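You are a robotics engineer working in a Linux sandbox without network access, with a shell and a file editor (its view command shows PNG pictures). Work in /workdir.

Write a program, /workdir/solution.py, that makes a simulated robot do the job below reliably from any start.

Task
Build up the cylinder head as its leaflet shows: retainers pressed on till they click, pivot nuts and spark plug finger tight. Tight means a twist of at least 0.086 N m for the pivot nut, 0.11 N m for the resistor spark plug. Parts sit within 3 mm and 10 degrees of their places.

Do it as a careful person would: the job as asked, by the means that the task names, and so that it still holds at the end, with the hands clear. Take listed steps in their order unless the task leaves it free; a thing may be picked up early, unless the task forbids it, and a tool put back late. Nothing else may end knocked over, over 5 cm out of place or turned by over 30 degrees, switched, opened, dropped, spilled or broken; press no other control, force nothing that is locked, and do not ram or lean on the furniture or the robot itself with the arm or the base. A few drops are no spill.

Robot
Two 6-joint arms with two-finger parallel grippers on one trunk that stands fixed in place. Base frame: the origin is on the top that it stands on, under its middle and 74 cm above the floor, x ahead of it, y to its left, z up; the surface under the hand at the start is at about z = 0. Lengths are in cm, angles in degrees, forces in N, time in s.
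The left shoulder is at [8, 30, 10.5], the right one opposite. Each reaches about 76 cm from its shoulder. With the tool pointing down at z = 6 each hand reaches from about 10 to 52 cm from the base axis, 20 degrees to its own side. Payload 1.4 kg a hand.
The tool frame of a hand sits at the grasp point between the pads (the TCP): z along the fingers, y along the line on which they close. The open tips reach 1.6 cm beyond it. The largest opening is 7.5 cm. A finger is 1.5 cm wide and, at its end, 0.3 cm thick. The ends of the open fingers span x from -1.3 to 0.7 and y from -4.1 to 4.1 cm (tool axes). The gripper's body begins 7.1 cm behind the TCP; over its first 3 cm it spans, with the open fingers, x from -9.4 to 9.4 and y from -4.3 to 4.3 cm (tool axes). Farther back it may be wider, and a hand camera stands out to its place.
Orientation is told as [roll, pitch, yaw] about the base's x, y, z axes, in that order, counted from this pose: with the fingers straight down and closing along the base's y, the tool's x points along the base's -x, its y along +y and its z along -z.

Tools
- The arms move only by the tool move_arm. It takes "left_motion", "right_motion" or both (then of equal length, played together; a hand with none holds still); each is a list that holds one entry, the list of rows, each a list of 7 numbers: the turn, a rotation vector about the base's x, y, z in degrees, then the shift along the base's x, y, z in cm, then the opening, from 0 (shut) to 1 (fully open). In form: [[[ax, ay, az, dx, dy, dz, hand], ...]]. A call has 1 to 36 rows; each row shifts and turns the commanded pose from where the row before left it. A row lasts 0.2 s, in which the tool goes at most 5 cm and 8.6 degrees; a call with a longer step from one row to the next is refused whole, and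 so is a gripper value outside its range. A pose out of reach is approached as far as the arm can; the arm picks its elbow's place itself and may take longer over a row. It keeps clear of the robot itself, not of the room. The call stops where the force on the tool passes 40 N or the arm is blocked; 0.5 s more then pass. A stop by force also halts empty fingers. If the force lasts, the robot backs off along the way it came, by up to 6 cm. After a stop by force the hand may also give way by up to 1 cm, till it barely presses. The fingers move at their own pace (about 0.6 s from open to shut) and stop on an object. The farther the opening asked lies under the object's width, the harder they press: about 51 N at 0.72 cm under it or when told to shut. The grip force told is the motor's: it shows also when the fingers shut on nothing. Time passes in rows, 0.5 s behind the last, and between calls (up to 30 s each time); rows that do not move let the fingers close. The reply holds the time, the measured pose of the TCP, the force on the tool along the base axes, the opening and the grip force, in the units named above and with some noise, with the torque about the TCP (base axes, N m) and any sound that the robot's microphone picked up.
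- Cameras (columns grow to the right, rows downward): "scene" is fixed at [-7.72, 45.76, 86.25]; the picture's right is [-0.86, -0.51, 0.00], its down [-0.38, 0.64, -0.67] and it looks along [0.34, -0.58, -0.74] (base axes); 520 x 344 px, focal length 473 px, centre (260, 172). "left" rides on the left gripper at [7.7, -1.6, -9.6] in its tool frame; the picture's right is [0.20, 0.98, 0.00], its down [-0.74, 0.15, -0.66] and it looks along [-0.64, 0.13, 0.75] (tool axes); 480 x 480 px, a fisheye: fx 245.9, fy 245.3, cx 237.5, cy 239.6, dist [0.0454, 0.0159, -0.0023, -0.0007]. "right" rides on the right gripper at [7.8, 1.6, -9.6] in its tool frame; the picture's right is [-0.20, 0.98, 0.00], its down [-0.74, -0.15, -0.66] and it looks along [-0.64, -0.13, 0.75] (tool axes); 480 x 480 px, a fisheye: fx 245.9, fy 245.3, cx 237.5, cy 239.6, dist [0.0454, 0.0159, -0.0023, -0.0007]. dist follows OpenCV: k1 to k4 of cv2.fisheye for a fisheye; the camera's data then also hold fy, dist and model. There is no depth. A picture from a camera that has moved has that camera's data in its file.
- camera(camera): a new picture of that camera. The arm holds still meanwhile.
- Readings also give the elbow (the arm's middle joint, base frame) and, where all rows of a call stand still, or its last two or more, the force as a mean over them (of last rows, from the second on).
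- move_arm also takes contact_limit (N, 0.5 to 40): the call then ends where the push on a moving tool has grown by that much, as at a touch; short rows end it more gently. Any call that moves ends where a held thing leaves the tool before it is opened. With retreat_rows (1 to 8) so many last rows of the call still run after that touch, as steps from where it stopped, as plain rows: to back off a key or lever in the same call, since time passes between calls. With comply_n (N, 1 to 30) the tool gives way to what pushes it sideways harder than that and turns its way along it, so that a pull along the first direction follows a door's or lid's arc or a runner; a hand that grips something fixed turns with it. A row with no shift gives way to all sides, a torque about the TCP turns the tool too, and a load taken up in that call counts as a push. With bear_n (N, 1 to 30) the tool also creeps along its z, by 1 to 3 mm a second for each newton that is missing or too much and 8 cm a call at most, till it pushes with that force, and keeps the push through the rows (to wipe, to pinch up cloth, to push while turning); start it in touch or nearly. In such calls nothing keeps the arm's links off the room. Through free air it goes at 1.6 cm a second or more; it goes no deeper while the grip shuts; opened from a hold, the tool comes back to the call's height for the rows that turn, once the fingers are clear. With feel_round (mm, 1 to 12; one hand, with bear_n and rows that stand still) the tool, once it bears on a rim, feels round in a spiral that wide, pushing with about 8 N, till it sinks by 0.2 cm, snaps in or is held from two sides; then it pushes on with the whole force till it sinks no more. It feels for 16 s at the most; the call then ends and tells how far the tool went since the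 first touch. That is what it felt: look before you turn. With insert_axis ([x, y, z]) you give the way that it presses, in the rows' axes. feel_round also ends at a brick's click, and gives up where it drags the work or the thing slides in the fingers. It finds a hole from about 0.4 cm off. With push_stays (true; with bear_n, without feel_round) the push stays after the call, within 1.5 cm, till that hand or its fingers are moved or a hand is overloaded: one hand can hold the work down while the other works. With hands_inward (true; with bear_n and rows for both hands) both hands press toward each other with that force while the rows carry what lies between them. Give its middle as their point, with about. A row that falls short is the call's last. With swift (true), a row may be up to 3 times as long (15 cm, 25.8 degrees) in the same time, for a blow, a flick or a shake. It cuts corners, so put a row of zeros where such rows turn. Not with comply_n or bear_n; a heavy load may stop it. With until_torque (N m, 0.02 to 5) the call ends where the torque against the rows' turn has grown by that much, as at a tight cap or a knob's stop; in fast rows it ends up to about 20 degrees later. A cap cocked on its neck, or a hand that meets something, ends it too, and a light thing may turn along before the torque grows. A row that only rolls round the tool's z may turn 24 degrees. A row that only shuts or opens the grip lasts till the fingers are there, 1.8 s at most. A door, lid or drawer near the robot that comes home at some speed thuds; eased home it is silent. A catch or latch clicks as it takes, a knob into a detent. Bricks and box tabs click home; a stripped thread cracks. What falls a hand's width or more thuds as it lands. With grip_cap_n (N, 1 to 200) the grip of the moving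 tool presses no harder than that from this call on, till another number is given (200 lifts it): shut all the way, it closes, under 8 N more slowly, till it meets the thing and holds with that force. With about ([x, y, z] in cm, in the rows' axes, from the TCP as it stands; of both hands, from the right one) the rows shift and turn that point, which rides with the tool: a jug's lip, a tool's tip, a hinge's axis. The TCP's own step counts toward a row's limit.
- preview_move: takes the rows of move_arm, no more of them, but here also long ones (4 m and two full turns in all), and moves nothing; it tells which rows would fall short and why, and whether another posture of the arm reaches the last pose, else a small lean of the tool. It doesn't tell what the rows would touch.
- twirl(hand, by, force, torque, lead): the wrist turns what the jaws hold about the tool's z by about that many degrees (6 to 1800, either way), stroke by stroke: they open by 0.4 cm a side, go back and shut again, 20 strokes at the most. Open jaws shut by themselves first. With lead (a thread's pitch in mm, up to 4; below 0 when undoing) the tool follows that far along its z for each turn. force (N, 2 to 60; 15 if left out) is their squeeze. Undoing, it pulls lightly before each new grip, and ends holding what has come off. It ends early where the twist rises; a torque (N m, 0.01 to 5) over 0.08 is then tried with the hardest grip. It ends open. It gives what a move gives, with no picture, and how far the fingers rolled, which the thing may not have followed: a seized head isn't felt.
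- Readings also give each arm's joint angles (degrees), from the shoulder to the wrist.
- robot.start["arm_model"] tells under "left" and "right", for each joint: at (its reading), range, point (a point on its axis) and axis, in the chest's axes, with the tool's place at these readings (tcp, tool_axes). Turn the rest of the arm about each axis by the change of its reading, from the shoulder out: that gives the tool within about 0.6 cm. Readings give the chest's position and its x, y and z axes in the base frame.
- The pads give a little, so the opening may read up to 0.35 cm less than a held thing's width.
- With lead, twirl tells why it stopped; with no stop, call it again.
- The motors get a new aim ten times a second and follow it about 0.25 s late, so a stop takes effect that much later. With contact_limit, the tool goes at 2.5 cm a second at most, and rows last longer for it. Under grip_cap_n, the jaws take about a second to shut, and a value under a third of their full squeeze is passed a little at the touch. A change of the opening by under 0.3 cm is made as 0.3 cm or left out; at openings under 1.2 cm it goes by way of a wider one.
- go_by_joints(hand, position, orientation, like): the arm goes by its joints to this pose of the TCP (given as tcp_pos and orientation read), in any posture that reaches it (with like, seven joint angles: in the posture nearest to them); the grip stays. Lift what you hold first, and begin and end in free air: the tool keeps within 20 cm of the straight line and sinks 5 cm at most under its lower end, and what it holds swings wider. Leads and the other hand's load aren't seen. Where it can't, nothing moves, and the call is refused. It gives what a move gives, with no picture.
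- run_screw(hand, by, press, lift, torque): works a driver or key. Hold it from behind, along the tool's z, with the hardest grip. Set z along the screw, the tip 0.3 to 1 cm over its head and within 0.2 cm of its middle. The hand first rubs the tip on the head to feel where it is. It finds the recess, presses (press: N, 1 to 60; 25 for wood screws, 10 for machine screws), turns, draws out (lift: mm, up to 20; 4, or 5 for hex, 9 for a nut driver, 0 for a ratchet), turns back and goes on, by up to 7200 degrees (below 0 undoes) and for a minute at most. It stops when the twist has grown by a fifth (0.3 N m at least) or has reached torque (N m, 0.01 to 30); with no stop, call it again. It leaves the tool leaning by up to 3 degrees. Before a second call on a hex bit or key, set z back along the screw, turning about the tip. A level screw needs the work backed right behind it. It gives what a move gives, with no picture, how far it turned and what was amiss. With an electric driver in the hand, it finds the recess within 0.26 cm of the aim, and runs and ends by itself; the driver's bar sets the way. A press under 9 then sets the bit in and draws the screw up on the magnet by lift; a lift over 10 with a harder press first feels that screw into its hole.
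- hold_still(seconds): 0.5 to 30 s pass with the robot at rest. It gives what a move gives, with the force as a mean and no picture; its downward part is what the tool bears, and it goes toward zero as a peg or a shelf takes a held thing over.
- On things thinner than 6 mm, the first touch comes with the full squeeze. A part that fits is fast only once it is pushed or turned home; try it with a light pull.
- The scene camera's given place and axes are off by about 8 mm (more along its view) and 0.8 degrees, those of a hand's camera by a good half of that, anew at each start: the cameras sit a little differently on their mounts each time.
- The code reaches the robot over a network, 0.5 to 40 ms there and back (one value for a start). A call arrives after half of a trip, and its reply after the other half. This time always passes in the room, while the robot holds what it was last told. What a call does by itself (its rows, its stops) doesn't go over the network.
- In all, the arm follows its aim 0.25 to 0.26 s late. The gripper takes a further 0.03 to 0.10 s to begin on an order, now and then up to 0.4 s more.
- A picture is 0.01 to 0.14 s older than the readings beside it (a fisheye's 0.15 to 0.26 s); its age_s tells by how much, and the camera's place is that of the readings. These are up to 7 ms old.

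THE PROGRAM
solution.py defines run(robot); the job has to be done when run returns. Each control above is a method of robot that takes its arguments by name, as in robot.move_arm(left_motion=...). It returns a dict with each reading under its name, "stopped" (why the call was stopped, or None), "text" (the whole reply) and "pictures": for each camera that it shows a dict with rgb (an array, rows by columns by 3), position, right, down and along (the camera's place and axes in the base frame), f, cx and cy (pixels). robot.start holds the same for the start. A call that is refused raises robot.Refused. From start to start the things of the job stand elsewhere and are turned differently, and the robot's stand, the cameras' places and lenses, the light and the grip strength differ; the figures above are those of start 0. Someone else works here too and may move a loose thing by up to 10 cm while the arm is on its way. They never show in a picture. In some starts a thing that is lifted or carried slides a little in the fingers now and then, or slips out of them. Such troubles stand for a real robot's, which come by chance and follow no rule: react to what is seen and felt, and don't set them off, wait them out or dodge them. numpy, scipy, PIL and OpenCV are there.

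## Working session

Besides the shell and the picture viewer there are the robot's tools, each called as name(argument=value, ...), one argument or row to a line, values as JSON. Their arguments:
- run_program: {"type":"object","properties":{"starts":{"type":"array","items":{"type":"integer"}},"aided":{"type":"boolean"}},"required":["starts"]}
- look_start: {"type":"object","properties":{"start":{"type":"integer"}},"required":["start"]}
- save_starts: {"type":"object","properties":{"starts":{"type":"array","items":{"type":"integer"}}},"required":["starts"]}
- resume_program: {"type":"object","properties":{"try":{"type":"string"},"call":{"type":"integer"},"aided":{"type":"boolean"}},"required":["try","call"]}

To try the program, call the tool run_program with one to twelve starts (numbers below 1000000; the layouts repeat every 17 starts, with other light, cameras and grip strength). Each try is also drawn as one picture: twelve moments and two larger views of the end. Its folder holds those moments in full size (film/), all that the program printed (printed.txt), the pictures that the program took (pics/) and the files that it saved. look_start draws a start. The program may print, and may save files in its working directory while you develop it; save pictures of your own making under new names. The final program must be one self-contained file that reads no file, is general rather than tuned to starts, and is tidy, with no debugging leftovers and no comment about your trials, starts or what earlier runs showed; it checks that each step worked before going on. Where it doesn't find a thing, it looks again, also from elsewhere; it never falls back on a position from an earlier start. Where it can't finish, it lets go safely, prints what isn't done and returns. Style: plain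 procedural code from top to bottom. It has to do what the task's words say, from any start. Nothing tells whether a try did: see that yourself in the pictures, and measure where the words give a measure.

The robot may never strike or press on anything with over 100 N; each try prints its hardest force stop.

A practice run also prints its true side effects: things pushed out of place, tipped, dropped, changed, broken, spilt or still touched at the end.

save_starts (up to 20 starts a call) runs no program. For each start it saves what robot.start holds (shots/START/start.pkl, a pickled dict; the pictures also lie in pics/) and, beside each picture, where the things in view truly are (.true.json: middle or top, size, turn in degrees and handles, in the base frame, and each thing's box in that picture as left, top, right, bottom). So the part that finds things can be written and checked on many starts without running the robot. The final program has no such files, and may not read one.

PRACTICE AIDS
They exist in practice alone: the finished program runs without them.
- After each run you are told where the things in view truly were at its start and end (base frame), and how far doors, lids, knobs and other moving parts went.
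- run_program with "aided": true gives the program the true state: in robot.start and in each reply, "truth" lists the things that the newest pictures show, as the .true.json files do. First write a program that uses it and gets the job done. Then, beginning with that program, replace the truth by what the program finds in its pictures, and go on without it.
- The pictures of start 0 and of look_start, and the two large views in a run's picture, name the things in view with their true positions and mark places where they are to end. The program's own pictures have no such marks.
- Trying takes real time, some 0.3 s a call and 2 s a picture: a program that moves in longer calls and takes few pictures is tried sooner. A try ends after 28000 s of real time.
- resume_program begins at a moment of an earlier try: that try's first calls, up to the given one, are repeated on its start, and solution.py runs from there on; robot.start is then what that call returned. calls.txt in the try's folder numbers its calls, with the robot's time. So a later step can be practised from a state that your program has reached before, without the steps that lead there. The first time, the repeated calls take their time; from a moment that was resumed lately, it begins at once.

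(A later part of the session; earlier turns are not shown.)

```bash
cd /workdir && cat src/e_find.py src/e_survey.py
```

```text
# ---------------------------------------------------------------- finding things

def onto_level(view, pixels, height):
    """Where the lines of sight through pixels meet a level."""
    camera = camera_of(view)
    rays = to_rays(view, pixels) @ camera[:3, :3].T
    return camera[:3, 3] + rays * ((height - camera[2, 3]) / np.minimum(rays[:, 2:], -1e-3))


def colours_on_table(view, skip=()):
    """Where a picture should show bare table, and how much lighter, redder and yellower than the wood each pixel is."""
    grid = np.stack(np.meshgrid(np.arange(1.5, 480, 4), np.arange(1.5, 480, 4)), axis=-1).reshape(-1, 2)
    places = onto_level(view, grid, 0.5)
    seen = carry(inv(camera_of(view)), places)
    bare = in_picture(view, grid) & (norm(seen, axis=1) < 60) & (places[:, 0] > -4) & (places[:, 0] < 66) & (abs(places[:, 1]) < 57)
    bare[bare] = unhidden(seen[bare], screens_in(view, skip, 0.5))
    bare = bare.reshape(120, 120)
    red, green, blue = cv2.split(np.log(cv2.GaussianBlur(view["image"], (0, 0), 0.8) + 8))
    colours = np.dstack([(red + green + blue) / 3, red - green, green - blue])
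    coarse = cv2.resize(colours, (120, 120), interpolation=cv2.INTER_AREA)
    wood = np.median(coarse[bare | ~bare.any()], axis=0)
    for _ in range(3):
        weights = (bare * np.exp(-0.5 * (((coarse - wood) / [0.5, 0.1, 0.08]) ** 2).sum(axis=2)) + 1e-6)[..., None]
        wood = cv2.GaussianBlur(coarse * weights, (0, 0), 8) / cv2.GaussianBlur(weights, (0, 0), 8)[..., None]
    return bare.repeat(4, axis=0).repeat(4, axis=1), colours - cv2.resize(wood, (480, 480))


def patches(mask, least):
    """The pixels of each connected patch in a mask, the largest first."""
    count, labels, stats, _ = cv2.connectedComponentsWithStats(mask.astype(np.uint8))
    return [np.argwhere(labels == k)[:, ::-1] for k in 1 + np.argsort(-stats[1:, 4]) if stats[k, 4] >= least]


def silhouette(view, form, pose):
    mask, pixels = np.zeros((480, 480), np.uint8), to_pixels(view, carry(pose, form["corners"]))
    for corners in np.split(pixels, form["splits"]):
        cv2.fillConvexPoly(mask, cv2.convexHull((corners * 16).round().astype(np.int32)), 1, cv2.LINE_8, 4)
    return mask > 0


def metal_in(colours, brass):
    """The pixels of brass, or those of steel."""
    light, red, yellow = cv2.split(colours)
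    glare = (light > 0.2) & (red < -0.1) & (yellow > red + 0.02)
    mask = (yellow > 0.13) | glare if brass else ((yellow < -0.11) & ~glare) | ((light < -0.9) & (yellow < 0.05))
    return cv2.morphologyEx(mask.astype(np.uint8), cv2.MORPH_CLOSE, np.ones((5, 5))) > 0


def trust_on_table(kind, pose):
    """A part on the table may shift and, unless it is round, turn."""
    turn = 0.1 if kind in ("spring", "retainer") and abs(pose[2, 2]) > 0.9 else 15
    return trust_in(at(*-carry(pose, [SHAPES[kind]["middle"]])[0]) @ pose, 2, 2, 0.005, 0.1, 0.1, turn)


def covering(view, form, pose, patch):
    """The pose, slid over the table, at which a shape covers a part of a patch best."""
    mask, drawn = np.zeros((480, 480), np.uint8), silhouette(view, form, pose).astype(np.uint8)
    mask[patch[:, 1], patch[:, 0]] = 1
    left, top, width, height = cv2.boundingRect(cv2.dilate(drawn, np.ones((7, 7))))
    if not width:
        return pose
    corner = cv2.minMaxLoc(cv2.matchTemplate(mask, drawn[top:top + height, left:left + width], cv2.TM_CCOEFF))[3]
    camera, middle = camera_of(view), carry(pose, [form["middle"]])
    pixel = to_pixels(view, middle)[0]
    before, after = onto_level(view, [pixel, pixel + corner - [left, top]], carry(camera, middle)[0, 2])
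    return inv(camera) @ at(*after - before) @ camera @ pose


def lying_at(view, patch, kind, rest):
    """The poses in the camera's frame of a part that rests in the middle of a patch, along it and in each other turn."""
    middle = carry(rest, [SHAPES[kind]["middle"]])[0]
    place, spread = onto_level(view, [patch.mean(axis=0)], middle[2])[0], np.cov(onto_level(view, patch, middle[2]).T)
    along = np.degrees(np.arctan2(2 * spread[0, 1], spread[0, 0] - spread[1, 1])) / 2
    turns = ROUND[:1] if len(PARTS[kind]["turns"]) > 1 and abs(rest[2, 2]) > 0.9 else ROUND + along
    return inv(camera_of(view)) @ at(*place[:2]) @ rz(turns) @ at(*-middle[:2]) @ rest


def spot_rod(view, patch):
    """The pose of a rod on the table if a patch is as long and thin as one, or None."""
    pose = camera_of(view) @ lying_at(view, patch, "rod", PARTS["rod"]["rests"][0])[0]
    _, across, along = carry(inv(pose), onto_level(view, patch, 0.3)).T
    if abs(np.ptp(along) - ROD_LENGTH) < 1.3 and across.std() < 0.35:
        return pose @ at(z=(along.min() + along.max() - ROD_LENGTH) / 2)
    return None


def recognise(view, patch, metal, bare, brass, whole):
    """The part that explains a patch of metal best, as a whole or else in part: its merit, kind and pose."""
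    camera, screens, found = camera_of(view), screens_in(view, loose_things()), [(0, None, None)]
    if "rod" in JOB["fallen"] and not brass and (pose := spot_rod(view, patch)) is not None:
        return 1.6, "rod", pose
    for kind, rest in [(kind, rest) for kind, part in PARTS.items() if part["brass"] == brass and kind != "rod"
                       for rest in part["rests"][:None if kind in JOB["fallen"] else 1]]:
        form, trust, guesses = SHAPES[kind], trust_on_table(kind, rest), lying_at(view, patch, kind, rest)
        size = len(patch) / (silhouette(view, form, guesses[0]).sum() + 1)
        if 0.3 < size < 3 if whole else size > 1.25:
            guesses = guesses if whole else [covering(view, form, guess, patch) for guess in guesses]
            pose, score, _ = search(view, form, guesses, trust, screens, 6, count=4, gap=1.5)
            drawn = silhouette(view, form, pose)
            around = cv2.dilate(drawn.astype(np.uint8), np.ones((11, 11))) > 0
            around[patch[:, 1], patch[:, 0]] |= whole
            overlap = (drawn & metal & bare).sum() / (((drawn | metal & around) & bare).sum() + 1)
            found.append(((score + overlap - 0.1 * (not whole)) * (shown_share(view, form, pose, screens) > 0.88), kind, camera @ pose))
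    return max(found, key=lambda result: result[0])


def blueness_in(view):
    """How much bluer than the wood each pixel is."""
    red, _, blue = cv2.split(cv2.GaussianBlur(view["image"], (0, 0), 1) + 10)
    return (np.log(blue / red) - np.median(np.log(blue / red))) * (blue > 25)


def spot_head(view, level):
    """Seeks the head by the rim of its blue plate. Gives its pose in the camera's frame and that pose's weight, or None."""
    camera, form, blue = camera_of(view), SHAPES["head"], blueness_in(view) > level
    rim = rounded(-8.9, 4.8, 6.1, 0.3, 0.8)[[3, 10, 17, 24]]
    rim = np.linspace(rim, np.roll(rim, 1, axis=0), 12).reshape(-1, 3)
    blueness, guesses = cv2.GaussianBlur(blue.astype(np.float32), (0, 0), 2), []
    shifts = at(*np.mgrid[-11:11:0.7, -11:11:0.7].reshape(2, -1))
    places = [onto_level(view, [patch.mean(axis=0)], 0.8)[0] for patch in patches(blue, 150)]
    for place in [place for place in places if norm(place) < 62][:2]:
        for yaw in range(0, 360, 10):
            poses = inv(camera) @ at(*place[:2]) @ shifts @ rz(yaw) @ at(2)
            near = rim[unhidden(carry(poses[len(poses) // 2], rim + [0, 0, 0.3]), [(form, poses[len(poses) // 2], -0.2)])]
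            if len(near):
                pixels = to_pixels(view, carry(poses, near).reshape(-1, 3)).reshape(len(poses), -1, 2)
                scores = cv2.remap(blueness, pixels.astype(np.float32), None, cv2.INTER_LINEAR).sum(axis=1)
                guesses.append((scores.max(), poses[scores.argmax()]))
    guesses = [guess for _, guess in sorted(guesses, key=lambda guess: -guess[0])[:20]]
    if not guesses:
        return None
    screens = screens_in(view, things_of("head"))
    pose, score, told = search(view, form, guesses, within(3, 3, 2, 3, 3, 10), screens, 12, (5, 3, 2, 1, 0.6), 12, 3)
    elsewhere = things_of("head") and norm((camera @ pose - head_pose())[:2, 3]) > 12
    return (pose, told) if score > 0.55 and shown_share(view, form, pose, screens) > 0.7 and not elsewhere else None


def spot_leaflet(view):
    """Seeks the leaflet round the largest white patches. Gives its pose in the camera's frame, or None."""
    white = (blueness_in(view) > 0.42) & (view["image"][..., 0] > np.median(view["image"][..., 0]))
    white = cv2.morphologyEx(white.astype(np.uint8), cv2.MORPH_OPEN, np.ones((5, 5)))
    camera, form = camera_of(view), SHAPES["leaflet"]
    guesses = [inv(camera) @ at(*onto_level(view, [patch.mean(axis=0)], 12)[0, :2]) @ rz(yaw) @ at(x, y)
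               for patch in patches(white, 2000)[:2] for yaw, x, y in product(range(-40, 41, 10), (-3, 2, 7), (-6, 0, 6))]
    if not guesses:
        return None
    screens = screens_in(view, things_of("leaflet"))
    pose, score, _ = search(view, form, guesses, within(9, 9, 2, 2, 2, 10), screens, 30, (8, 5, 3, 2, 1, 0.6), 10, 4)
    return pose if score > 0.65 and shown_share(view, form, pose, screens) > 0.6 else None


def spot_stand(view):
    """Seeks the stand for the rods round each dark patch that may be its spare hole. Gives its score and pose."""
    (bare, colours), camera, screens = colours_on_table(view), camera_of(view), screens_in(view)
    form, guesses = SHAPES["stand"], []
    for patch in patches(bare & (colours[..., 0] < -0.45) & (colours[..., 2] > -0.1), 25)[:8]:
        place = onto_level(view, [patch.mean(axis=0)], 2.6)[0]
        if 0.6 < len(patch) * (norm(place - camera[:3, 3]) / view["f"]) ** 2 < 2.5:
            guesses += list(inv(camera) @ at(*place[:2]) @ rz(np.arange(0, 360, 6)) @ at(0, 6.6))
    guesses = [guess for guess in guesses if shown_share(view, form, guess, screens) > 0.8]
    if not guesses:
        return 0.0, None
    pose, score, _ = search(view, form, guesses, within(1, 1, 0.02, 0.1, 0.1, 5), screens, 1.5)
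    return score, camera @ pose


def see_in_stand(view, rod, reach):
    """Corrects the poses of the stand and of a rod in it. Gives the share of the rod's edges that were found."""
    camera, stand = camera_of(view), things_of("stand")[0]
    pose, score, _ = search(view, stand["shape"], [inv(camera) @ stand["pose"]], trust_on_table("stand", stand["pose"]),
                            screens_in(view, [stand]), reach)
    if score > 0.4:
        for thing in [stand, *[thing for thing in THINGS if "hole" in thing]][::-1]:
            thing["pose"] = camera @ pose @ inv(stand["pose"]) @ thing["pose"]
    upright = inv(camera) @ stand["pose"] @ at(0, rod["hole"], 0.4)
    pose, score, _ = search(view, rod["shape"], [upright], within(0.03, 0.03, 0.005, 1.5, 1.5, 0.1), screens_in(view, [rod]), 0,
                            (8, 5, 3, 2, 1, 0.6))
    rod["pose"] = camera @ pose
    return score


def sharpness(view, points):
    """How well a view shows each point on the table, from 0 (hidden or far) to 1."""
    camera = camera_of(view)
    seen = carry(inv(camera), points)
    distance = norm(seen, axis=1)
    merit = ((42 - distance) / 18).clip(0, 1) * (((camera[2, 3] - points[:, 2]) / distance - 0.5) / 0.25).clip(0, 1)
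    merit *= in_picture(view, (to_pixels(view, seen) - 240) * 1.12 + 240)
    merit[merit > 0] *= unhidden(seen[merit > 0], screens_in(view, loose_things(), 1.0))
    return merit


def note_part(merit, kind, pose):
    """Lists a part that was seen, unless a likelier one is listed in its place."""
    middle = carry(pose, [SHAPES[kind]["middle"]])
    rivals = [thing for thing in loose_things() if norm((middle_of(thing) - middle[0])[:2]) < 1.9
              or distances_to(SHAPES[kind], carry(inv(pose), [middle_of(thing)]))[0] < 0
              or distances_to(thing["shape"], carry(inv(place_of(thing)), middle))[0] < 0]
    if all(merit > thing["merit"] for thing in rivals):
        THINGS[:] = things_but(rivals)
        add_thing(kind, pose=pose, merit=merit)


def scan(view):
    """Brings the list of loose parts up to date by a view. Gives the places of all the metal that it shows."""
    (bare, colours), camera, places = colours_on_table(view, loose_things()), camera_of(view), [np.full(3, 999.0)]
    for brass in (True, False):
        metal = metal_in(colours, brass)
        queue = patches(metal & bare, 12)
        for patch in queue:
            place = onto_level(view, [patch.mean(axis=0)], 0.8)[0]
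            distance = norm(place - camera[:3, 3])
            if not 0.6 < len(patch) * (distance / view["f"]) ** 2 < 60:
                continue
            places.append(place)
            for whole in (True, False) if distance < 34 and camera[2, 3] - 0.8 > 0.65 * distance else ():
                merit, kind, pose = recognise(view, patch, metal, bare, brass, whole)
                if merit > 1.3:
                    note_part(merit, kind, pose)
                    drawn = cv2.dilate(silhouette(view, SHAPES[kind], inv(camera) @ pose).astype(np.uint8), np.ones((7, 7)))
                    left = patch[drawn[patch[:, 1], patch[:, 0]] == 0]
                    queue += [left] * (0.2 < len(left) / len(patch) < 0.9)
                    break
    for thing in loose_things():
        middle = middle_of(thing) * [1, 1, 0] + [0, 0, 0.8]
        if norm(places - middle, axis=1).min() > 3.5 and sharpness(view, middle[None])[0] > 0.4:
            forget(thing)
    for y in set(ROD_HOLES) - {thing.get("hole") for thing in THINGS} if "rod" in JOB["fallen"] else ():
        rod = add_thing("rod", pose=things_of("stand")[0]["pose"] @ at(0, y, 0.4), hole=y)
        in_sight = shown_share(view, rod["shape"], inv(camera) @ rod["pose"], screens_in(view, [rod])) > 0.65
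        if not (in_sight and norm(middle_of(rod) - camera[:3, 3]) < 30 and see_in_stand(view, rod, 8) > 0.6):
            forget(rod)
    return places


# ---------------------------------------------------------------- looking round

def begin(robot):
    """Sets up the arms, with nothing known yet of their errors or of the room, and lifts them clear of it."""
    spreads = np.r_[np.tile([2.5] * 6 + [1.2] * 3 + [0.8] * 3 + [0.2] * 3 + [0.4] * 3, 2), 30, 30, 30]
    JOB.update(robot=robot, reply=robot.start, state=np.zeros(39), known=within(*spreads), floor=13, clicks=0, lost=[],
               fallen=set(), random=np.random.default_rng(0))
    THINGS.clear()
    add_thing("mast", pose=at())
    for hand in HANDS:
        learn_arm(hand, robot.start)
        add_thing("shoulder", pose=at(*ARM[hand]["base"]))
    for hand in HANDS:
        ARM[hand]["mount"] = find_mount(view_of(hand, robot.start["pictures"][hand]))
    for hand in HANDS:
        take_command(hand)
        slide(hand, at(z=7) @ tool_now(hand) @ ry(-12))
        park(hand)


def viewpoints(hand, target, nearest, farthest, count, leans=(-30, 40)):
    """Joints of postures from which the hand's camera has a point in free sight below the fingers."""
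    uniform = JOB["random"].uniform
    turns = downward(uniform(-180, 180, count), uniform(*leans, count)) @ rx(uniform(-30, 30, count))
    rays = (turns @ ry(uniform(-27, -3, count)) @ rx(uniform(-18, 18, count)))[:, :3, 2]
    eyes = target - rays * uniform(nearest, farthest, (count, 1))
    joints = joints_for(hand, at(*eyes.T) @ turns @ at(*-MOUNT[hand][:3, 3]))
    joints = joints[leeway(hand, joints) > 4]
    return joints[height_at(hand, joints, FULL_OPENING) > max(JOB["floor"] + 1, 6)]


def view_from(hand, joints):
    """What a view from a posture would hold, but for its picture."""
    return dict(view_of(hand, JOB["robot"].start["pictures"][hand]), joints=joints, width=FULL_OPENING)


def outlooks(hand):
    """Poses from which to look about: high up, and once the head is known, aimed at it."""
    for bearing, lean in ((30, 25), (25, 55), (55, 25), (5, 25), (45, 45), (0, 50), (75, 25), (-25, 25), (40, 35), (15, 35), (60, 40)):
        yield at(*ARM[hand]["base"]) @ rz(-bearing if hand == "left" else bearing) @ at(26, 0, 20 + lean / 5) @ downward(0, lean)
    if things_of("head"):
        postures = viewpoints(hand, carry(head_pose(), [[-2, 0, 4]])[0], 28, 34, 1000)
        yield from true_pose(hand, postures[height_at(hand, postures, FULL_OPENING) > 19][:8])


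def look_out(hand):
    """Looks about till it sees the head and the leaflet. Gives the head's fit, and the view of the leaflet with its pose in it."""
    head = leaflet = None
    for pose in outlooks(hand):
        if (head is None or leaflet is None) and travel(hand, pose, FULL_OPENING):
            view = look(hand)
            if head is None and (head := spot_head(view, 0.85) or spot_head(view, 0.65) or spot_head(view, 0.5)):
                seen = camera_of(view) @ head[0]
                if not things_of("head"):
                    JOB["state"][36:] = *seen[:2, 3], to_step(seen)[5]
                    add_thing("head", on_head=at())
                learn_from(view, *head)
            if leaflet is None and (pose := spot_leaflet(view)) is not None:
                leaflet = view, pose
    return head, leaflet


def calibrate_arm(hand, count=7):
    """Looks at the head from postures that differ as much as they can. Gives the views that showed it."""
    room, postures = room_for(hand), viewpoints(hand, carry(head_pose(), [[-2, 0, DECK]])[0], 15, 30, 4000)
    chosen, views, apart = [], [], norm(postures - joints_now(hand), axis=1)
    while len(chosen) < count and apart.max(initial=0) > 0:
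        posture = postures[apart.argmax()]
        apart[apart.argmax()] = 0
        if gap_at(hand, posture, room, FULL_OPENING) > 2.9:
            chosen.append(posture)
            apart = np.minimum(apart, norm(postures - posture, axis=1))
    while chosen:
        posture = chosen.pop(np.argmin(norm(chosen - joints_now(hand), axis=1)))
        if travel(hand, true_pose(hand, posture), FULL_OPENING):
            view = look(hand)
            if see_head(view, (45,) if len(views) < 3 else (15, 45), learn=True):
                views.append(view)
    return views


def place_leaflet(view, pose, margin):
    """Notes the leaflet as seen in a view, nearer by a margin."""
    seen = camera_of(view) @ pose @ at(-9.6)
    THINGS[:] = things_but(things_of("leaflet"))
    add_thing("leaflet", pose=at(*seen[:2, 3]) @ rz(to_step(seen)[5]) @ at(9.6 - margin))


def find_head():
    """Finds the head and the leaflet and calibrates both arms. Gives the views taken, or None."""
    views = {}
    for hand in HANDS * 2:
        if hand in views:
            continue
        before = dict(state=JOB["state"].copy(), known=JOB["known"])
        head, leaflet = look_out(hand)
        if leaflet:
            place_leaflet(*leaflet, 3)
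        own = calibrate_arm(hand) if head else []
        if 0 < len(own) < 5:
            own += calibrate_arm(hand)
        if len(own) >= 5:
            views[hand] = own
            if leaflet:
                place_leaflet(*leaflet, 0.3)
        park(hand)
        if hand not in views:
            JOB.update(before)
            THINGS[:] = things_but([] if views else things_of("head"))
    return sum(views.values(), []) if len(views) == 2 else None


def table_spots():
    """Points all over the part of the table that the hands reach."""
    spots = np.array([(x, y, 0.7) for x in np.arange(-2, 62, 1.5) for y in np.arange(-54, 55, 1.5)])
    free = np.min([norm(spots[:, :2] - ARM[hand]["base"], axis=1) for hand in HANDS], axis=0) < 56
    for thing in things_but(loose_things()):
        free &= distances_to(thing["shape"], carry(inv(place_of(thing)), spots)) > 0.8
    return spots[free]


def next_view(spots, interest):
    """Takes a picture of as many interesting spots as can be seen at once. Gives the views taken."""
    offers, rooms = [], {hand: room_for(hand, drops=()) for hand in HANDS}
    for target in spots[JOB["random"].choice(len(spots), 8, p=interest / interest.sum())]:
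        for hand in HANDS:
            for posture in viewpoints(hand, target, max(JOB["floor"] + 10, 18), 32, 400)[:8]:
                offers.append((sharpness(view_from(hand, posture), spots) ** 2 @ interest, hand, posture))
    for _, hand, posture in sorted(offers, key=lambda offer: -offer[0]):
        if gap_at(hand, posture, rooms[hand], FULL_OPENING) > 2.5:
            park(other_than(hand))
            if travel(hand, true_pose(hand, posture), FULL_OPENING):
                return [look(hand)]
    return []


def find_stand(views):
    """Finds the stand with its rods, in the views or in further ones that are added to them."""
    spots, found, new = table_spots(), [], list(views)
    interest = np.exp(-norm(spots - head_pose()[:3, 3], axis=1) / 15)
    for number in range(25):
        for view in new:
            found.append(spot_stand(view))
            interest *= 0.3 ** sharpness(view, spots)
        score, pose = max(found, key=lambda result: result[0])
        if score > 0.7 - 0.007 * number:
            add_thing("stand", pose=pose)
            for y in ROD_HOLES:
                add_thing("rod", pose=pose @ at(0, y, 0.4), hole=y)
            JOB["floor"] = 3
            return True
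        hinted = score > 0.5 and number % 2 == 0
        new = next_view(spots, interest + (norm(spots - pose[:3, 3], axis=1) < 6) if hinted else interest)
        views += new
    return False


def survey(kinds, near, views=()):
    """Looks over the table, beginning near a point, till all parts of these kinds are accounted for."""
    spots, metal = table_spots(), []
    seen, likely = np.zeros(len(spots)), np.exp(-norm(spots[:, :2] - near[:2], axis=1) / 12)
    for _ in range(45):
        for view in views:
            seen += sharpness(view, spots)
            metal += scan(view)
        sure = [thing for thing in loose_things()
                if thing["merit"] > 1.5 or seen[norm(spots - middle_of(thing), axis=1).argmin()] > 1 + 15 * (1.52 - thing["merit"])]
        doubtful = things_but(sure + things_but(loose_things()))
        if all(len([thing for thing in things_but(doubtful) if thing["kind"] == kind]) >= len(PARTS[kind]["places"]) for kind in kinds):
            break
        known = cKDTree(np.concatenate([carry(thing["pose"], thing["shape"]["dots"]) for thing in sure] + [[[999, 0, 0]]]))
        hints = [place for place in metal if known.query(place)[0] > 1.8] + [middle_of(thing) for thing in doubtful] + [[999, 0, 0]]
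        views = next_view(spots, (likely + 5 * (cKDTree(hints).query(spots)[0] < 1.6)) * 0.25 ** seen)
```

```bash
cd /workdir && cat src/f_plan.py src/g_handle.py
```

```text
# ---------------------------------------------------------------- choosing hand, grasp and way

LIFT = 3.5


def opening_for(width):
    return min(width + 1.2, FULL_OPENING)


def pads_point(lean, depth, height):
    """The point of the pads, in the tool's frame, that is to meet a point at a height over the table."""
    point, corner = np.array([0, 0, depth]), np.array([0.6 if lean > 0 else -0.6, 0, 1.46])
    return corner + (point - corner) * min(1, (height - 0.01) / (downward(0, lean)[2, :3] @ (point - corner)))


@lru_cache(None)
def grasps_of(kind):
    """The ways to take a part: the tool's pose in the part's frame as it holds it, and as it reaches for it.

    A hand that reaches askew turns the part as the fingers close.
    """
    part, grasps = PARTS[kind], []
    for rest, (number, (point, axes, width, depth)) in product(part["rests"] + [at()] * (kind == "rod"), enumerate(part["grips"])):
        point, level = carry(rest, [point])[0], [axis for axis in axes @ rest[:3, :3].T if abs(axis[2]) < 0.1]
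        turns = [np.degrees(np.arctan2(axis[1], axis[0])) + side for axis in level for side in (-90, 90)]
        skews = list(product((0, -10, 10), (0, -15, 15) if width < 2.3 else (0,))) if len(turns) == 2 and width > 1 else [(0, 0)]
        for turn, lean, (tilt, twist) in product(turns, range(-40, 46, 5), skews):
            holding, reaching = (inv(rest) @ at(*point) @ rz(turn) @ skew @ downward(0, lean) @ at(*-pads_point(lean, depth, point[2]))
                                 for skew in (at(), rz(twist) @ rx(tilt)))
            if distances_to(hand_shape(opening_for(width)), carry(inv(reaching), SHAPES[kind]["dots"])).min() > 0:
                grasps.append(dict(holding=holding, reaching=reaching, width=width, fits=number == tilt == twist == 0,
                                   skew=0.2 * (abs(tilt) + abs(twist)), low=point[2] < 0.5))
    return grasps


def shun(hand, tool):
    """Notes a pose of the tool at which something failed, so that the next plan is another."""
    ARM[hand]["shunned"].append(np.nan_to_num(joints_for(hand, tool), nan=999))


def shun_grasp(hand, thing, grasp):
    """Notes that a hand failed to take a part with a grasp; any grasp of that width is then less welcome."""
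    shun(hand, thing["pose"] @ grasp["reaching"])
    thing.setdefault("failures", []).append((hand, grasp["width"]))


def strain(hand, tools, rises):
    """What it costs to work at these poses of the tool and so high above them; infinite where out of reach."""
    postures = np.array([joints_for(hand, at(z=height) @ tools) for height in rises])
    room, lean = leeway(hand, postures).min(axis=0), np.degrees(np.arccos(-tools[..., 2, 2].clip(-1, 1)))
    camera_below = (-tools[..., 2, :3] @ MOUNT[hand][:3, 3]).clip(0)
    base = ARM[hand]["base"]
    span = (tools @ inv(ARM[hand]["tip"]))[..., :2, 3] - base
    near_mast = (14 - norm(base + span * (-span @ base / (span ** 2).sum(axis=-1)).clip(0, 1)[..., None], axis=-1)).clip(0, 5)
    failures = sum(np.exp(-(norm(postures[0] - joints, axis=-1) / 25) ** 2) for joints in ARM[hand]["shunned"])
    stretch = ((35 - postures[..., 2].min(axis=0)) / 15).clip(0) ** 2
    costs = 4 / np.maximum(room, 2.5) + (lean / 40) ** 2 + stretch + 0.6 * camera_below + 0.7 * near_mast + 1.5 * failures
    return np.where(room > 2.5, costs, np.inf)


def body_gap(hand, postures, width):
    """The least gap between a hand and the robot's body as the robot reckons it, which is what it keeps clear by."""
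    dots = carry(read_pose(hand, postures), hand_shape(round(width, 1))["dots"]).reshape(-1, 3)
    return min(distances_to(thing["shape"], dots[norm(dots[:, :2] - thing["pose"][:2, 3], axis=1) < 10] - thing["pose"][:3, 3]).min(initial=3)
               for thing in things_of("shoulder") + things_of("mast"))


def crowding(hand, tool, rises, room, width):
    """What it costs to go straight down to a pose of the tool; infinite where the room is in the way."""
    postures = joints_for(hand, at(z=np.linspace(0, max(rises), 4)) @ tool)
    gap = min(body_gap(hand, postures, width) - 0.2, *(gap_at(hand, joints, room, width, False) for joints in postures))
    return np.inf if gap < 0.05 else 1.5 * max(1 / (gap + 0.1) - 1.2, 0)


def open_places(thing, count=14):
    """Places on open parts of the table, spread out before the robot, each with every turn."""
    spots = np.array([(x, y) for x in range(14, 48, 2) for y in range(-42, 43, 2)])
    dots = np.concatenate([carry(place_of(other), other["shape"]["dots"]) for other in things_but([thing])])
    gaps = cKDTree(dots[:, :2]).query(spots)[0] - max(thing["shape"]["radius"] - 4, 0)
    reach = np.min([norm(spots - ARM[hand]["base"], axis=1) for hand in HANDS], axis=0)
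    merit, poses = np.where((gaps > 5) & (reach > 17), np.minimum(gaps, 11) - 0.15 * abs(reach - 28), -np.inf), []
    for _ in range(count):
        if merit.max() > -np.inf:
            spot = spots[merit.argmax()]
            merit[norm(spots - spot, axis=1) < 7] = -np.inf
            poses += list(at(*spot) @ rz(ROUND[::2]))
    return np.array(poses).reshape(-1, 4, 4)


def centred(kind, poses):
    """The same poses of a part, with its middle over the origin."""
    middles = carry(poses, [SHAPES[kind]["middle"]])[..., 0, :]
    return at(-middles[..., 0], -middles[..., 1]) @ poses


def headroom(tools, width):
    """By how much the hand may sink from these poses: the fingers to the table, all else to a little over it."""
    corners = np.r_[hand_shape(round(opening_for(width), 1))["corners"], CAMERA_BOX["corners"]]
    return (tools[..., 2, :3] @ corners.T + tools[..., 2, 3:] - 0.8 * (corners[:, 2] < -3)).min(axis=-1)


def above_table(tools, widths):
    """Whether the hand is level enough and clear of the table at each of these poses."""
    tilts = abs(tools[..., 2, 1])
    clear = (tilts < 0.2) & (tools[..., 2, 2] < -0.6)
    for width in set(widths):
        chosen = clear & (widths == width)
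        clear[chosen] = headroom(tools[chosen], width) > -0.01 - 2 * tilts[chosen].clip(0, 0.1)
    return clear


def seats_at(kind, place):
    return at(*place, PARTS[kind]["seat"]) @ rz(PARTS[kind]["turns"])


def taking_costs(thing):
    """What each grasp of a part, where it is, costs each hand, but for what is in the way."""
    grasps = grasps_of(thing["kind"])
    tools, widths, skews = (np.array([grasp[key] for grasp in grasps]) for key in ("reaching", "width", "skew"))
    tools = thing["pose"] @ tools
    failures = [sum(widths == width for tried, width in thing.get("failures", ()) if tried == hand) for hand in HANDS]
    costs = [strain(hand, tools, (0, LIFT + 1)) + skews + 1.5 * count for hand, count in zip(HANDS, failures)]
    return np.where(above_table(tools, widths), costs, np.inf)


def choose_move(thing, place):
    """The first of the fewest and easiest moves that bring a part to its place on the head.

    Gives the cost of all moves, the hand, the grasp and where to set the part down (None: on the head).
    """
    kind, part, first = thing["kind"], PARTS[thing["kind"]], taking_costs(thing)
    seats, entry = head_pose() @ seats_at(kind, place), part["gates"][0] - part["seat"] + 0.6
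    poses = np.r_[thing["pose"][None], seats, open_places(thing) @ centred(kind, part["rests"][0])]
    on_head = np.isin(np.arange(len(poses)), 1 + np.arange(len(seats)))
    useful = np.isfinite(first).any(axis=0) | [grasp["fits"] for grasp in grasps_of(kind)]
    grasps = [grasp for grasp, wanted in zip(grasps_of(kind), useful) if wanted]
    holding, widths, fits, skews = (np.array([grasp[key] for grasp in grasps]) for key in ("holding", "width", "fits", "skew"))
    usable, heights = {False: above_table(poses[-1] @ holding, widths), True: fits}, {False: (0, LIFT + 1), True: (0, entry, entry + 1.5)}
    costs = np.full((len(poses), 2, len(grasps)), np.inf)
    for (side, hand), (node, goal) in product(enumerate(HANDS), enumerate(on_head)):
        costs[node, side, usable[goal]] = strain(hand, poses[node] @ holding[usable[goal]], heights[goal]) + skews[usable[goal]]
    costs[0] = first[:, useful]
    costs, checked = (costs + 0.3 * ~fits).reshape(len(poses), -1), set()
    rooms = [room_for(hand, [thing], drops=()) for hand in HANDS]
    while True:
        ahead, steps = np.where(on_head, 0, np.inf), []
        for _ in range(4):
            arrive = costs + ahead[:, None]
            leave = costs + arrive.min(axis=0) + 4
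            steps.append((leave.argmin(axis=1), arrive.argmin(axis=0)))
            ahead = np.where(on_head, 0, leave.min(axis=1))
        if ahead[0] == np.inf:
            return np.inf, None, None, None
        node, route = 0, []
        for grasp_from, node_with in steps[::-1]:
            if not on_head[node]:
                route += [(node, grasp_from[node]), (node_with[grasp_from[node]], grasp_from[node])]
                node = route[-1][0]
        if checked.issuperset(route):
            node, number = route[1]
            return ahead[0], HANDS[number // len(grasps)], grasps[number % len(grasps)], None if on_head[node] else poses[node]
        for node, number in set(route) - checked:
            side, grasp = divmod(number, len(grasps))
            tool = poses[node] @ grasps[grasp]["holding" if node else "reaching"]
            costs[node, number] += crowding(HANDS[side], tool, heights[on_head[node]], rooms[side], opening_for(widths[grasp]))
            checked.add((node, number))


def askew(kind, poses):
    """How far these poses of a part are tilted from its usual rest."""
    return np.degrees(abs(np.arccos(poses[..., 2, 2].clip(-1, 1)) - np.arccos(PARTS[kind]["rests"][0][2, 2])))


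def releases(kind, in_hand, width):
    """The lowest poses in which a held part can be let go over the origin, for each lean of the tool, and their costs."""
    poses = centred(kind, downward(0, np.arange(-55, 71, 5)) @ in_hand)
    poses = at(z=-carry(poses, SHAPES[kind]["corners"])[..., 2].min(axis=-1)) @ poses
    falls = (-headroom(poses @ inv(in_hand), width)).clip(0)
    return at(z=falls) @ poses, np.where(falls < 3.2, askew(kind, poses) / 4 + falls, np.inf)


def choose_clearing(thing):
    """The hand and the grasp with which a part is best taken, to be laid down in its usual rest. Both None if there is none."""
    grasps, costs = grasps_of(thing["kind"]), taking_costs(thing)
    for number in np.flatnonzero(np.isfinite(costs).any(axis=0)):
        costs[:, number] += releases(thing["kind"], inv(grasps[number]["holding"]), grasps[number]["width"])[1].min()
    rooms, best = [room_for(hand, [thing], drops=()) for hand in HANDS], (np.inf, None, None)
    for side, number in zip(*np.unravel_index(np.argsort(costs, axis=None), costs.shape)):
        if costs[side, number] < best[0]:
            tool, opening = thing["pose"] @ grasps[number]["reaching"], opening_for(grasps[number]["width"])
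            cost = costs[side, number] + crowding(HANDS[side], tool, (0, LIFT + 1), rooms[side], opening)
            if cost < best[0]:
                best = cost, HANDS[side], grasps[number]
    return best[1:]


# ---------------------------------------------------------------- taking parts from the table

def holds(hand):
    thing = ARM[hand]["held"]
    return thing is not None and width_now(hand) > 0.5 * thing["width"]


def slid_to(thing, in_hand):
    """The nearest pose in the hand to which a part gets by sliding along the pads and swinging between them."""
    slid = to_step(at(z=-1) @ in_hand @ inv(at(z=-1) @ thing["gripped"])) * [1, 0, 1, 0, 1, 0]
    return at(z=1) @ from_step(slid) @ at(z=-1) @ thing["gripped"]


def slides_seen(views, thing, form):
    """The poses in the hand to which the views suggest that a part has slid and swung, the likeliest first."""
    back, found = inv(ARM[views[0][0]["hand"]]["mount"]), []
    slides = np.mgrid[-1.5:1.51:0.1, 0:1, -1.5:1.51:0.1].reshape(3, -1).T
    if len(views) == 1:
        slides = slides[abs(slides @ unit(inv(back)[:3, 3])) < 0.2]
    for swing in range(-36, 37, 6 if thing["kind"] == "rod" else 12):
        start, scores = at(z=1) @ ry(swing) @ at(z=-1) @ thing["gripped"], -0.05 * norm(slides, axis=1) - 0.002 * abs(swing)
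        for number, (view, link, screens) in enumerate(views):
            edge = edge_points(view, form, link @ back @ start, [] if number else screens, 2)
            if len(edge["pixels"]) >= 8:
                scores = scores + shift_scores(view, edge, slides @ start[:3, :3] @ edge_slopes(view, link @ back @ start, edge)[:, :3].T)
        for _ in range(3):
            found.append((scores.max(), at(*slides[scores.argmax()]) @ start))
            scores[norm(slides - slides[scores.argmax()], axis=1) < 0.35] = -1
    return [pose for _, pose in sorted(found, key=lambda result: -result[0])]


def see_in_hand(view, others=()):
    """Corrects the pose of the held part in the hand. Gives how much the views speak for it."""
    mount, thing = ARM[view["hand"]]["mount"], ARM[view["hand"]]["held"]
    form, screens, rest = thing.get("detail", thing["shape"]), screens_in(view, [thing]), thing["gripped"]
    views, blind, found = [(view, np.eye(4), screens), *others], not others and thing["kind"] == "rod", []
    trust = trust_in(at(z=-1) @ rest, 0.15, 0.06, 0.15 if others else 0.03, 0.7, 0.3 if blind else 2.5, 0.7)
    for start, prior in [(thing["in_hand"], rest)] + [(start, start) for start in slides_seen(views, thing, form)[:0 if blind else 10]]:
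        pose = mount @ fit(view, form, inv(mount) @ start, trust, screens, (2, 1, 0.6), inv(mount) @ prior, 1.5, others)[0]
        moved = to_step(at(z=-1) @ pose @ inv(at(z=-1) @ rest))
        untouched = distances_to(hand_shape(round(view["width"] + 0.1, 1)), carry(pose, thing["shape"]["dots"])).min() > 0.15
        doubt = min(0.03 * norm(moved[:3]) + 0.006 * norm(moved[3:]), 0.2) + 0.03 * (prior is not rest) + untouched
        found.append((evidence(views, form, inv(mount) @ pose) - doubt, pose))
    merit, pose = max(found, key=lambda result: result[0])
    if merit > -0.2 * len(views):
        thing["in_hand"], moved = pose, to_step(inv(rest) @ pose)
        if moved @ trust @ moved > 12 and not blind:
            thing["gripped"] = slid_to(thing, pose)
    return merit


def see_flipped(view, others):
    """Whether the views show the held part end for end or upside down from what was thought. If so, that is noted."""
    see_in_hand(view, others)
    thing, back = ARM[view["hand"]]["held"], inv(ARM[view["hand"]]["mount"])
    form, middle, screens = thing["shape"], at(*thing["shape"]["middle"]), screens_in(view, [thing])
    views, flips = [(view, np.eye(4), screens), *others], middle @ np.array([rx(180), ry(180), rz(180)]) @ inv(middle)
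    poses = [fit(view, form, back @ thing["in_hand"] @ flip, within(0.3, 0.3, 0.3, 2, 4, 2), screens, (3, 2, 1, 0.6), None, 1.5, others)[0]
             for flip in flips[:3 if len(PARTS[thing["kind"]]["turns"]) == 1 else 1]]
    gains = np.array([evidence(views, form, pose) for pose in poses]) - evidence(views, form, back @ thing["in_hand"])
    if gains.max() > 0.14:
        thing.update(in_hand=inv(back) @ poses[gains.argmax()], gripped=thing["gripped"] @ flips[gains.argmax()])
    return gains.max() > 0.14


def weigh_ends(view, thing, score):
    """Notes a part on the table as lying the other way round if, over all views so far, it scores better so."""
    middle = at(*middle_of(thing))
    turned, camera = middle @ rz(180) @ inv(middle) @ thing["pose"], camera_of(view)
    pose, rival, _ = search(view, thing["shape"], [inv(camera) @ turned], trust_on_table(thing["kind"], turned),
                            screens_in(view, [thing]), 12, gap=1.5)
    thing["lead"] = thing.get("lead", 0) + score - rival
    if thing["lead"] < -0.03:
        thing.update(pose=camera @ pose, lead=-thing["lead"])


def see_on_table(view, thing, reach):
    """Corrects the pose of a part that rests on the table or in the stand. False if it isn't there."""
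    if "hole" in thing:
        return see_in_stand(view, thing, reach) > 0.45
    camera, form, screens = camera_of(view), thing["shape"], screens_in(view, [thing])
    trust = trust_on_table(thing["kind"], thing["pose"])
    pose, score, _ = search(view, form, [inv(camera) @ thing["pose"]], trust, screens, reach, gap=1.5)
    if thing["kind"] == "spring":
        fits = [(*search(view, coil, [pose], trust, screens, 10, (1.5, 1, 0.6), 2), coil) for coil in map(coil_shape, range(0, 360, 30))]
        pose, coil_score, _, thing["detail"] = max(fits, key=lambda result: result[1])
        score = max(score, coil_score)
    metal = metal_in(colours_on_table(view, [thing])[1], PARTS[thing["kind"]]["brass"])
    there = score > 0.4 and metal[silhouette(view, form, pose)].mean() > 0.3
    if there:
        thing["pose"] = camera @ pose
        if thing["kind"] in ("rocker", "nut"):
            weigh_ends(view, thing, score)
    return there


def weigh_rests(view, thing):
    """For each rest of a part, how well a close view bears it out, and the part's pose then. Empty if the view shows no part."""
    kind, form, camera, screens = thing["kind"], thing["shape"], camera_of(view), screens_in(view, loose_things())
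    (bare, colours), found = colours_on_table(view, loose_things()), []
    near = [(norm(onto_level(view, [patch.mean(axis=0)], 0.8)[0] - middle_of(thing)), patch)
            for patch in patches(metal_in(colours, PARTS[kind]["brass"]) & bare, 150)]
    distance, patch = min(near, key=lambda offer: offer[0], default=(np.inf, None))
    for number, rest in enumerate(PARTS[kind]["rests"] if distance < 3 else ()):
        guesses = lying_at(view, patch, kind, rest)
        fits = [search(view, form, half, trust_on_table(kind, rest), screens, 12, count=4, gap=1.5)
                for half in np.array_split(guesses, min(len(guesses), 2))]
        handicap = PARTS[kind].get("plain", 0) * (number == 0)
        found.append(max(((likeness(view, form, pose, screens) + 0.3 * score - handicap, camera @ pose) for pose, score, _ in fits),
                         key=lambda result: result[0]))
    return found


def inspect(thing):
    """Looks closely and from several sides at a part that may have fallen, to tell how it rests."""
    middle, uniform, found, eyes = middle_of(thing), JOB["random"].uniform, [], [np.full(3, 999.0)]
    hand = min(HANDS, key=lambda hand: abs(norm(middle[:2] - ARM[hand]["base"]) - 30))
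    park(other_than(hand))
    turns, room = downward(uniform(-180, 180, 300), uniform(-10, 40, 300)), room_for(hand)
    postures = joints_for(hand, at(*middle[:2], uniform(4.5, 6, 300)) @ turns @ at(1, 0, -0.9))
    for posture in postures[leeway(hand, postures) > 4]:
        view = view_from(hand, posture)
        camera = camera_of(view)
        if (len(eyes) < 4 and norm(eyes - camera[:3, 3], axis=1).min() > 4 and gap_at(hand, posture, room, FULL_OPENING) > 1.5
                and shown_share(view, thing["shape"], inv(camera) @ thing["pose"], screens_in(view, loose_things(), 0.5)) > 0.97
                and travel(hand, true_pose(hand, posture), FULL_OPENING)):
            eyes.append(camera[:3, 3])
            found += filter(None, [weigh_rests(look(hand), thing)])
    if found:
        scores = np.array([[score for score, _ in fits] for fits in found])
        rest = scores.sum(axis=0).argmax()
        thing.update(pose=found[scores[:, rest].argmax()][rest][1], merit=2)
    thing["inspected"] = True


def feel_table(hand, thing):
    """Touches the table beside a part, and corrects the part's pose along the line of sight by the height found."""
    corners = hand_shape(round(width_now(hand), 1))["corners"]
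    depth = carry(tool_now(hand), corners)[:, 2].min() + 0.8
    sight = middle_of(thing) - (tool_now(hand) @ ARM[hand]["mount"])[:3, 3]
    if not lower(hand, depth) or abs(table := carry(tool_now(hand), corners)[:, 2].min()) > 0.7:
        return False
    thing.update(pose=at(*sight * table / sight[2]) @ thing["pose"], level=table)
    return lower(hand, -depth)


def reach_for(hand, thing, grasp):
    """Brings the open fingers round a part. False if it isn't where it was thought or they don't get down beside it."""
    planned = thing["pose"] @ grasp["reaching"]
    for reach in (25, 8, 5):
        if not see_on_table(look(hand), thing, reach):
            thing["missed"] = True
            return False
        tool = thing["pose"] @ grasp["reaching"]
        moved = to_step(inv(planned) @ tool)
        if norm(moved[:3]) > 2 or norm(moved[3:]) > 12:
            return False
        if not (slide(hand, at(z=2.9) @ tool) if reach == 25 else settle(hand, at(z=2.6) @ tool, tolerance=0.025 * reach, tries=4) < 0.45):
            return False
        if reach == 8 and "hole" not in thing and not feel_table(hand, thing):
            return False
    for most in (3.3, 0.6):
        if (tool_now(hand) - tool)[2, 3] > 0.12:
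            lower(hand, min((tool_now(hand) - tool)[2, 3], most))
    if grasp["low"]:
        lower(hand, 0.6)
    return norm((inv(tool_now(hand)) @ tool)[:3, 3] * [1, 1, 1.4]) < 0.55


def pick(hand, thing, grasp):
    """Takes a part with a grasp and lifts it. False if the fingers don't get hold of it."""
    arm, opening, lift = ARM[hand], opening_for(grasp["width"]), LIFT + ("hole" in thing)
    park(other_than(hand))
    if not travel(hand, at(z=LIFT) @ thing["pose"] @ grasp["reaching"], opening):
        return False
    if reach_for(hand, thing, grasp):
        set_grip(hand, 0, 4, grip_cap_n=PARTS[thing["kind"]]["force"])
        if abs(width_now(hand) + 0.12 - grasp["width"]) < 0.35:
            offset = (inv(tool_now(hand)) @ thing["pose"] - inv(grasp["reaching"]))[:3, 3]
            gripped = at(*offset * [1, 0, 1]) @ inv(grasp["holding"])
            thing.update(in_hand=gripped, gripped=gripped, width=grasp["width"])
            for fact in ("level", "hole", "failures"):
                thing.pop(fact, None)
            thing.setdefault("merit", 2)
            arm["held"] = thing
            rise(hand, lift)
            return True
        set_grip(hand, opening, 2)
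    thing["pose"] = at(z=-thing.pop("level", 0)) @ thing["pose"]
    rise(hand, max(0, (at(z=LIFT) @ thing["pose"] @ grasp["reaching"] - tool_now(hand))[2, 3]))
    return False


def let_go(hand, height):
    """Opens the fingers and lifts them away."""
    thing = ARM[hand]["held"]
    set_grip(hand, opening_for(thing["width"]), 2)
    ARM[hand]["held"] = None
    rise(hand, height)


def set_down(hand, pose):
    """Lets the held part go at a pose on the table or just over it. False if the hand doesn't get there with it."""
    thing = ARM[hand]["held"]
    park(other_than(hand))
    if not travel(hand, at(z=LIFT) @ pose @ inv(thing["in_hand"])) or not holds(hand):
        return False
    slide(hand, at(z=-0.5) @ pose @ inv(thing["in_hand"]), 0.5)
    follow(hand, [joints_now(hand)])
    fall = carry(pose, thing["shape"]["corners"])[:, 2].min()
    thing["pose"] = at(*(place_of(thing) - pose)[:2, 3]) @ pose
    let_go(hand, LIFT)
    if fall > 0.3 or askew(thing["kind"], pose) > 4 or not see_on_table(look(hand), thing, 15):
        lose(thing, middle_of(thing), fallen=True)
    return True


def lose(thing, place, fallen=False):
    """Takes a part off the list, to be sought round a place; one that has fallen may lie in any way."""
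    forget(thing)
    JOB["fallen"] |= {thing["kind"]} if fallen else set()
    JOB["lost"].append(([thing["kind"]], place))


def empty_hand(hand):
    """Lays down what a hand still holds, or notes that it has lost it."""
    thing = ARM[hand]["held"]
    if holds(hand):
        poses, costs = releases(thing["kind"], thing["in_hand"], thing["width"])
        poses, room = open_places(thing)[:, None] @ poses, room_for(hand, drops=())
        costs = costs + strain(hand, poses @ inv(thing["in_hand"]), (0, LIFT)) + 0.005 * np.arange(len(poses))[:, None]
        poses = poses.reshape(-1, 4, 4)[np.argsort(costs, axis=None)[:min(np.isfinite(costs).sum(), 150)]]
        roomy = [pose for pose in poses if crowding(hand, pose @ inv(thing["in_hand"]), (0, LIFT), room, opening_for(thing["width"])) == 0]
        for pose in roomy[:6]:
            if not holds(hand) or set_down(hand, pose):
                break
    if ARM[hand]["held"] and not holds(hand):
        ARM[hand]["held"] = None
        lose(thing, tool_now(hand)[:3, 3], fallen=True)
        set_grip(hand, opening_for(thing["width"]), 8)


def make_room(thing):
    """Lays a part that can't be fitted from where it is in the open, or else the nearest loose one. False if none can be taken."""
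    for other in sorted(loose_things(), key=lambda other: norm(middle_of(other) - middle_of(thing))):
        hand, grasp = choose_clearing(other) if norm(middle_of(other) - middle_of(thing)) < 12 else (None, None)
        if hand:
            if not pick(hand, other, grasp):
                shun_grasp(hand, other, grasp)
            empty_hand(hand)
            return True
    return False


def fetch(kind, place):
    """Gets a part of a kind into a hand that can fit it at a place. Gives that hand, or None."""
    for _ in range(24):
        for hand in HANDS:
            if ARM[hand]["held"]:
                return hand if ARM[hand]["held"]["kind"] == kind else None
        for thing in [thing for thing in THINGS if thing.get("missed")]:
            lose(thing, middle_of(thing), fallen=thing["kind"] in ("rod", "spring"))
        while JOB["lost"]:
            survey(*JOB["lost"].pop())
        spare = [thing for thing in things_of(kind) if "on_head" not in thing]
        if not spare:
            JOB["fallen"].add(kind)
            survey([kind], head_pose()[:3, 3])
            spare = [thing for thing in things_of(kind) if "on_head" not in thing]
        if not spare:
            return None
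        for thing in spare if kind in JOB["fallen"] and "length" not in PARTS[kind] and kind != "plug" else ():
            if "inspected" not in thing:
                inspect(thing)
        plans = [(*choose_move(thing, place), thing, thing["pose"]) for thing in spare]
        for thing in [thing for thing in spare if "length" in PARTS[kind] and abs(thing["pose"][2, 2]) < 0.5]:
            thing["pose"] = thing["pose"] @ at(z=PARTS[kind]["length"]) @ rx(180)
            plans.append((*choose_move(thing, place), thing, thing["pose"]))
        _, hand, grasp, pose, thing, thing["pose"] = min(plans, key=lambda plan: plan[0])
        if hand is None:
            if not make_room(thing):
                return None
        elif not pick(hand, thing, grasp):
            shun_grasp(hand, thing, grasp)
        elif pose is None and holds(hand):
            return hand
        else:
            if holds(hand) and not set_down(hand, pose):
                shun(hand, pose @ grasp["holding"])
            empty_hand(hand)
    return None
```

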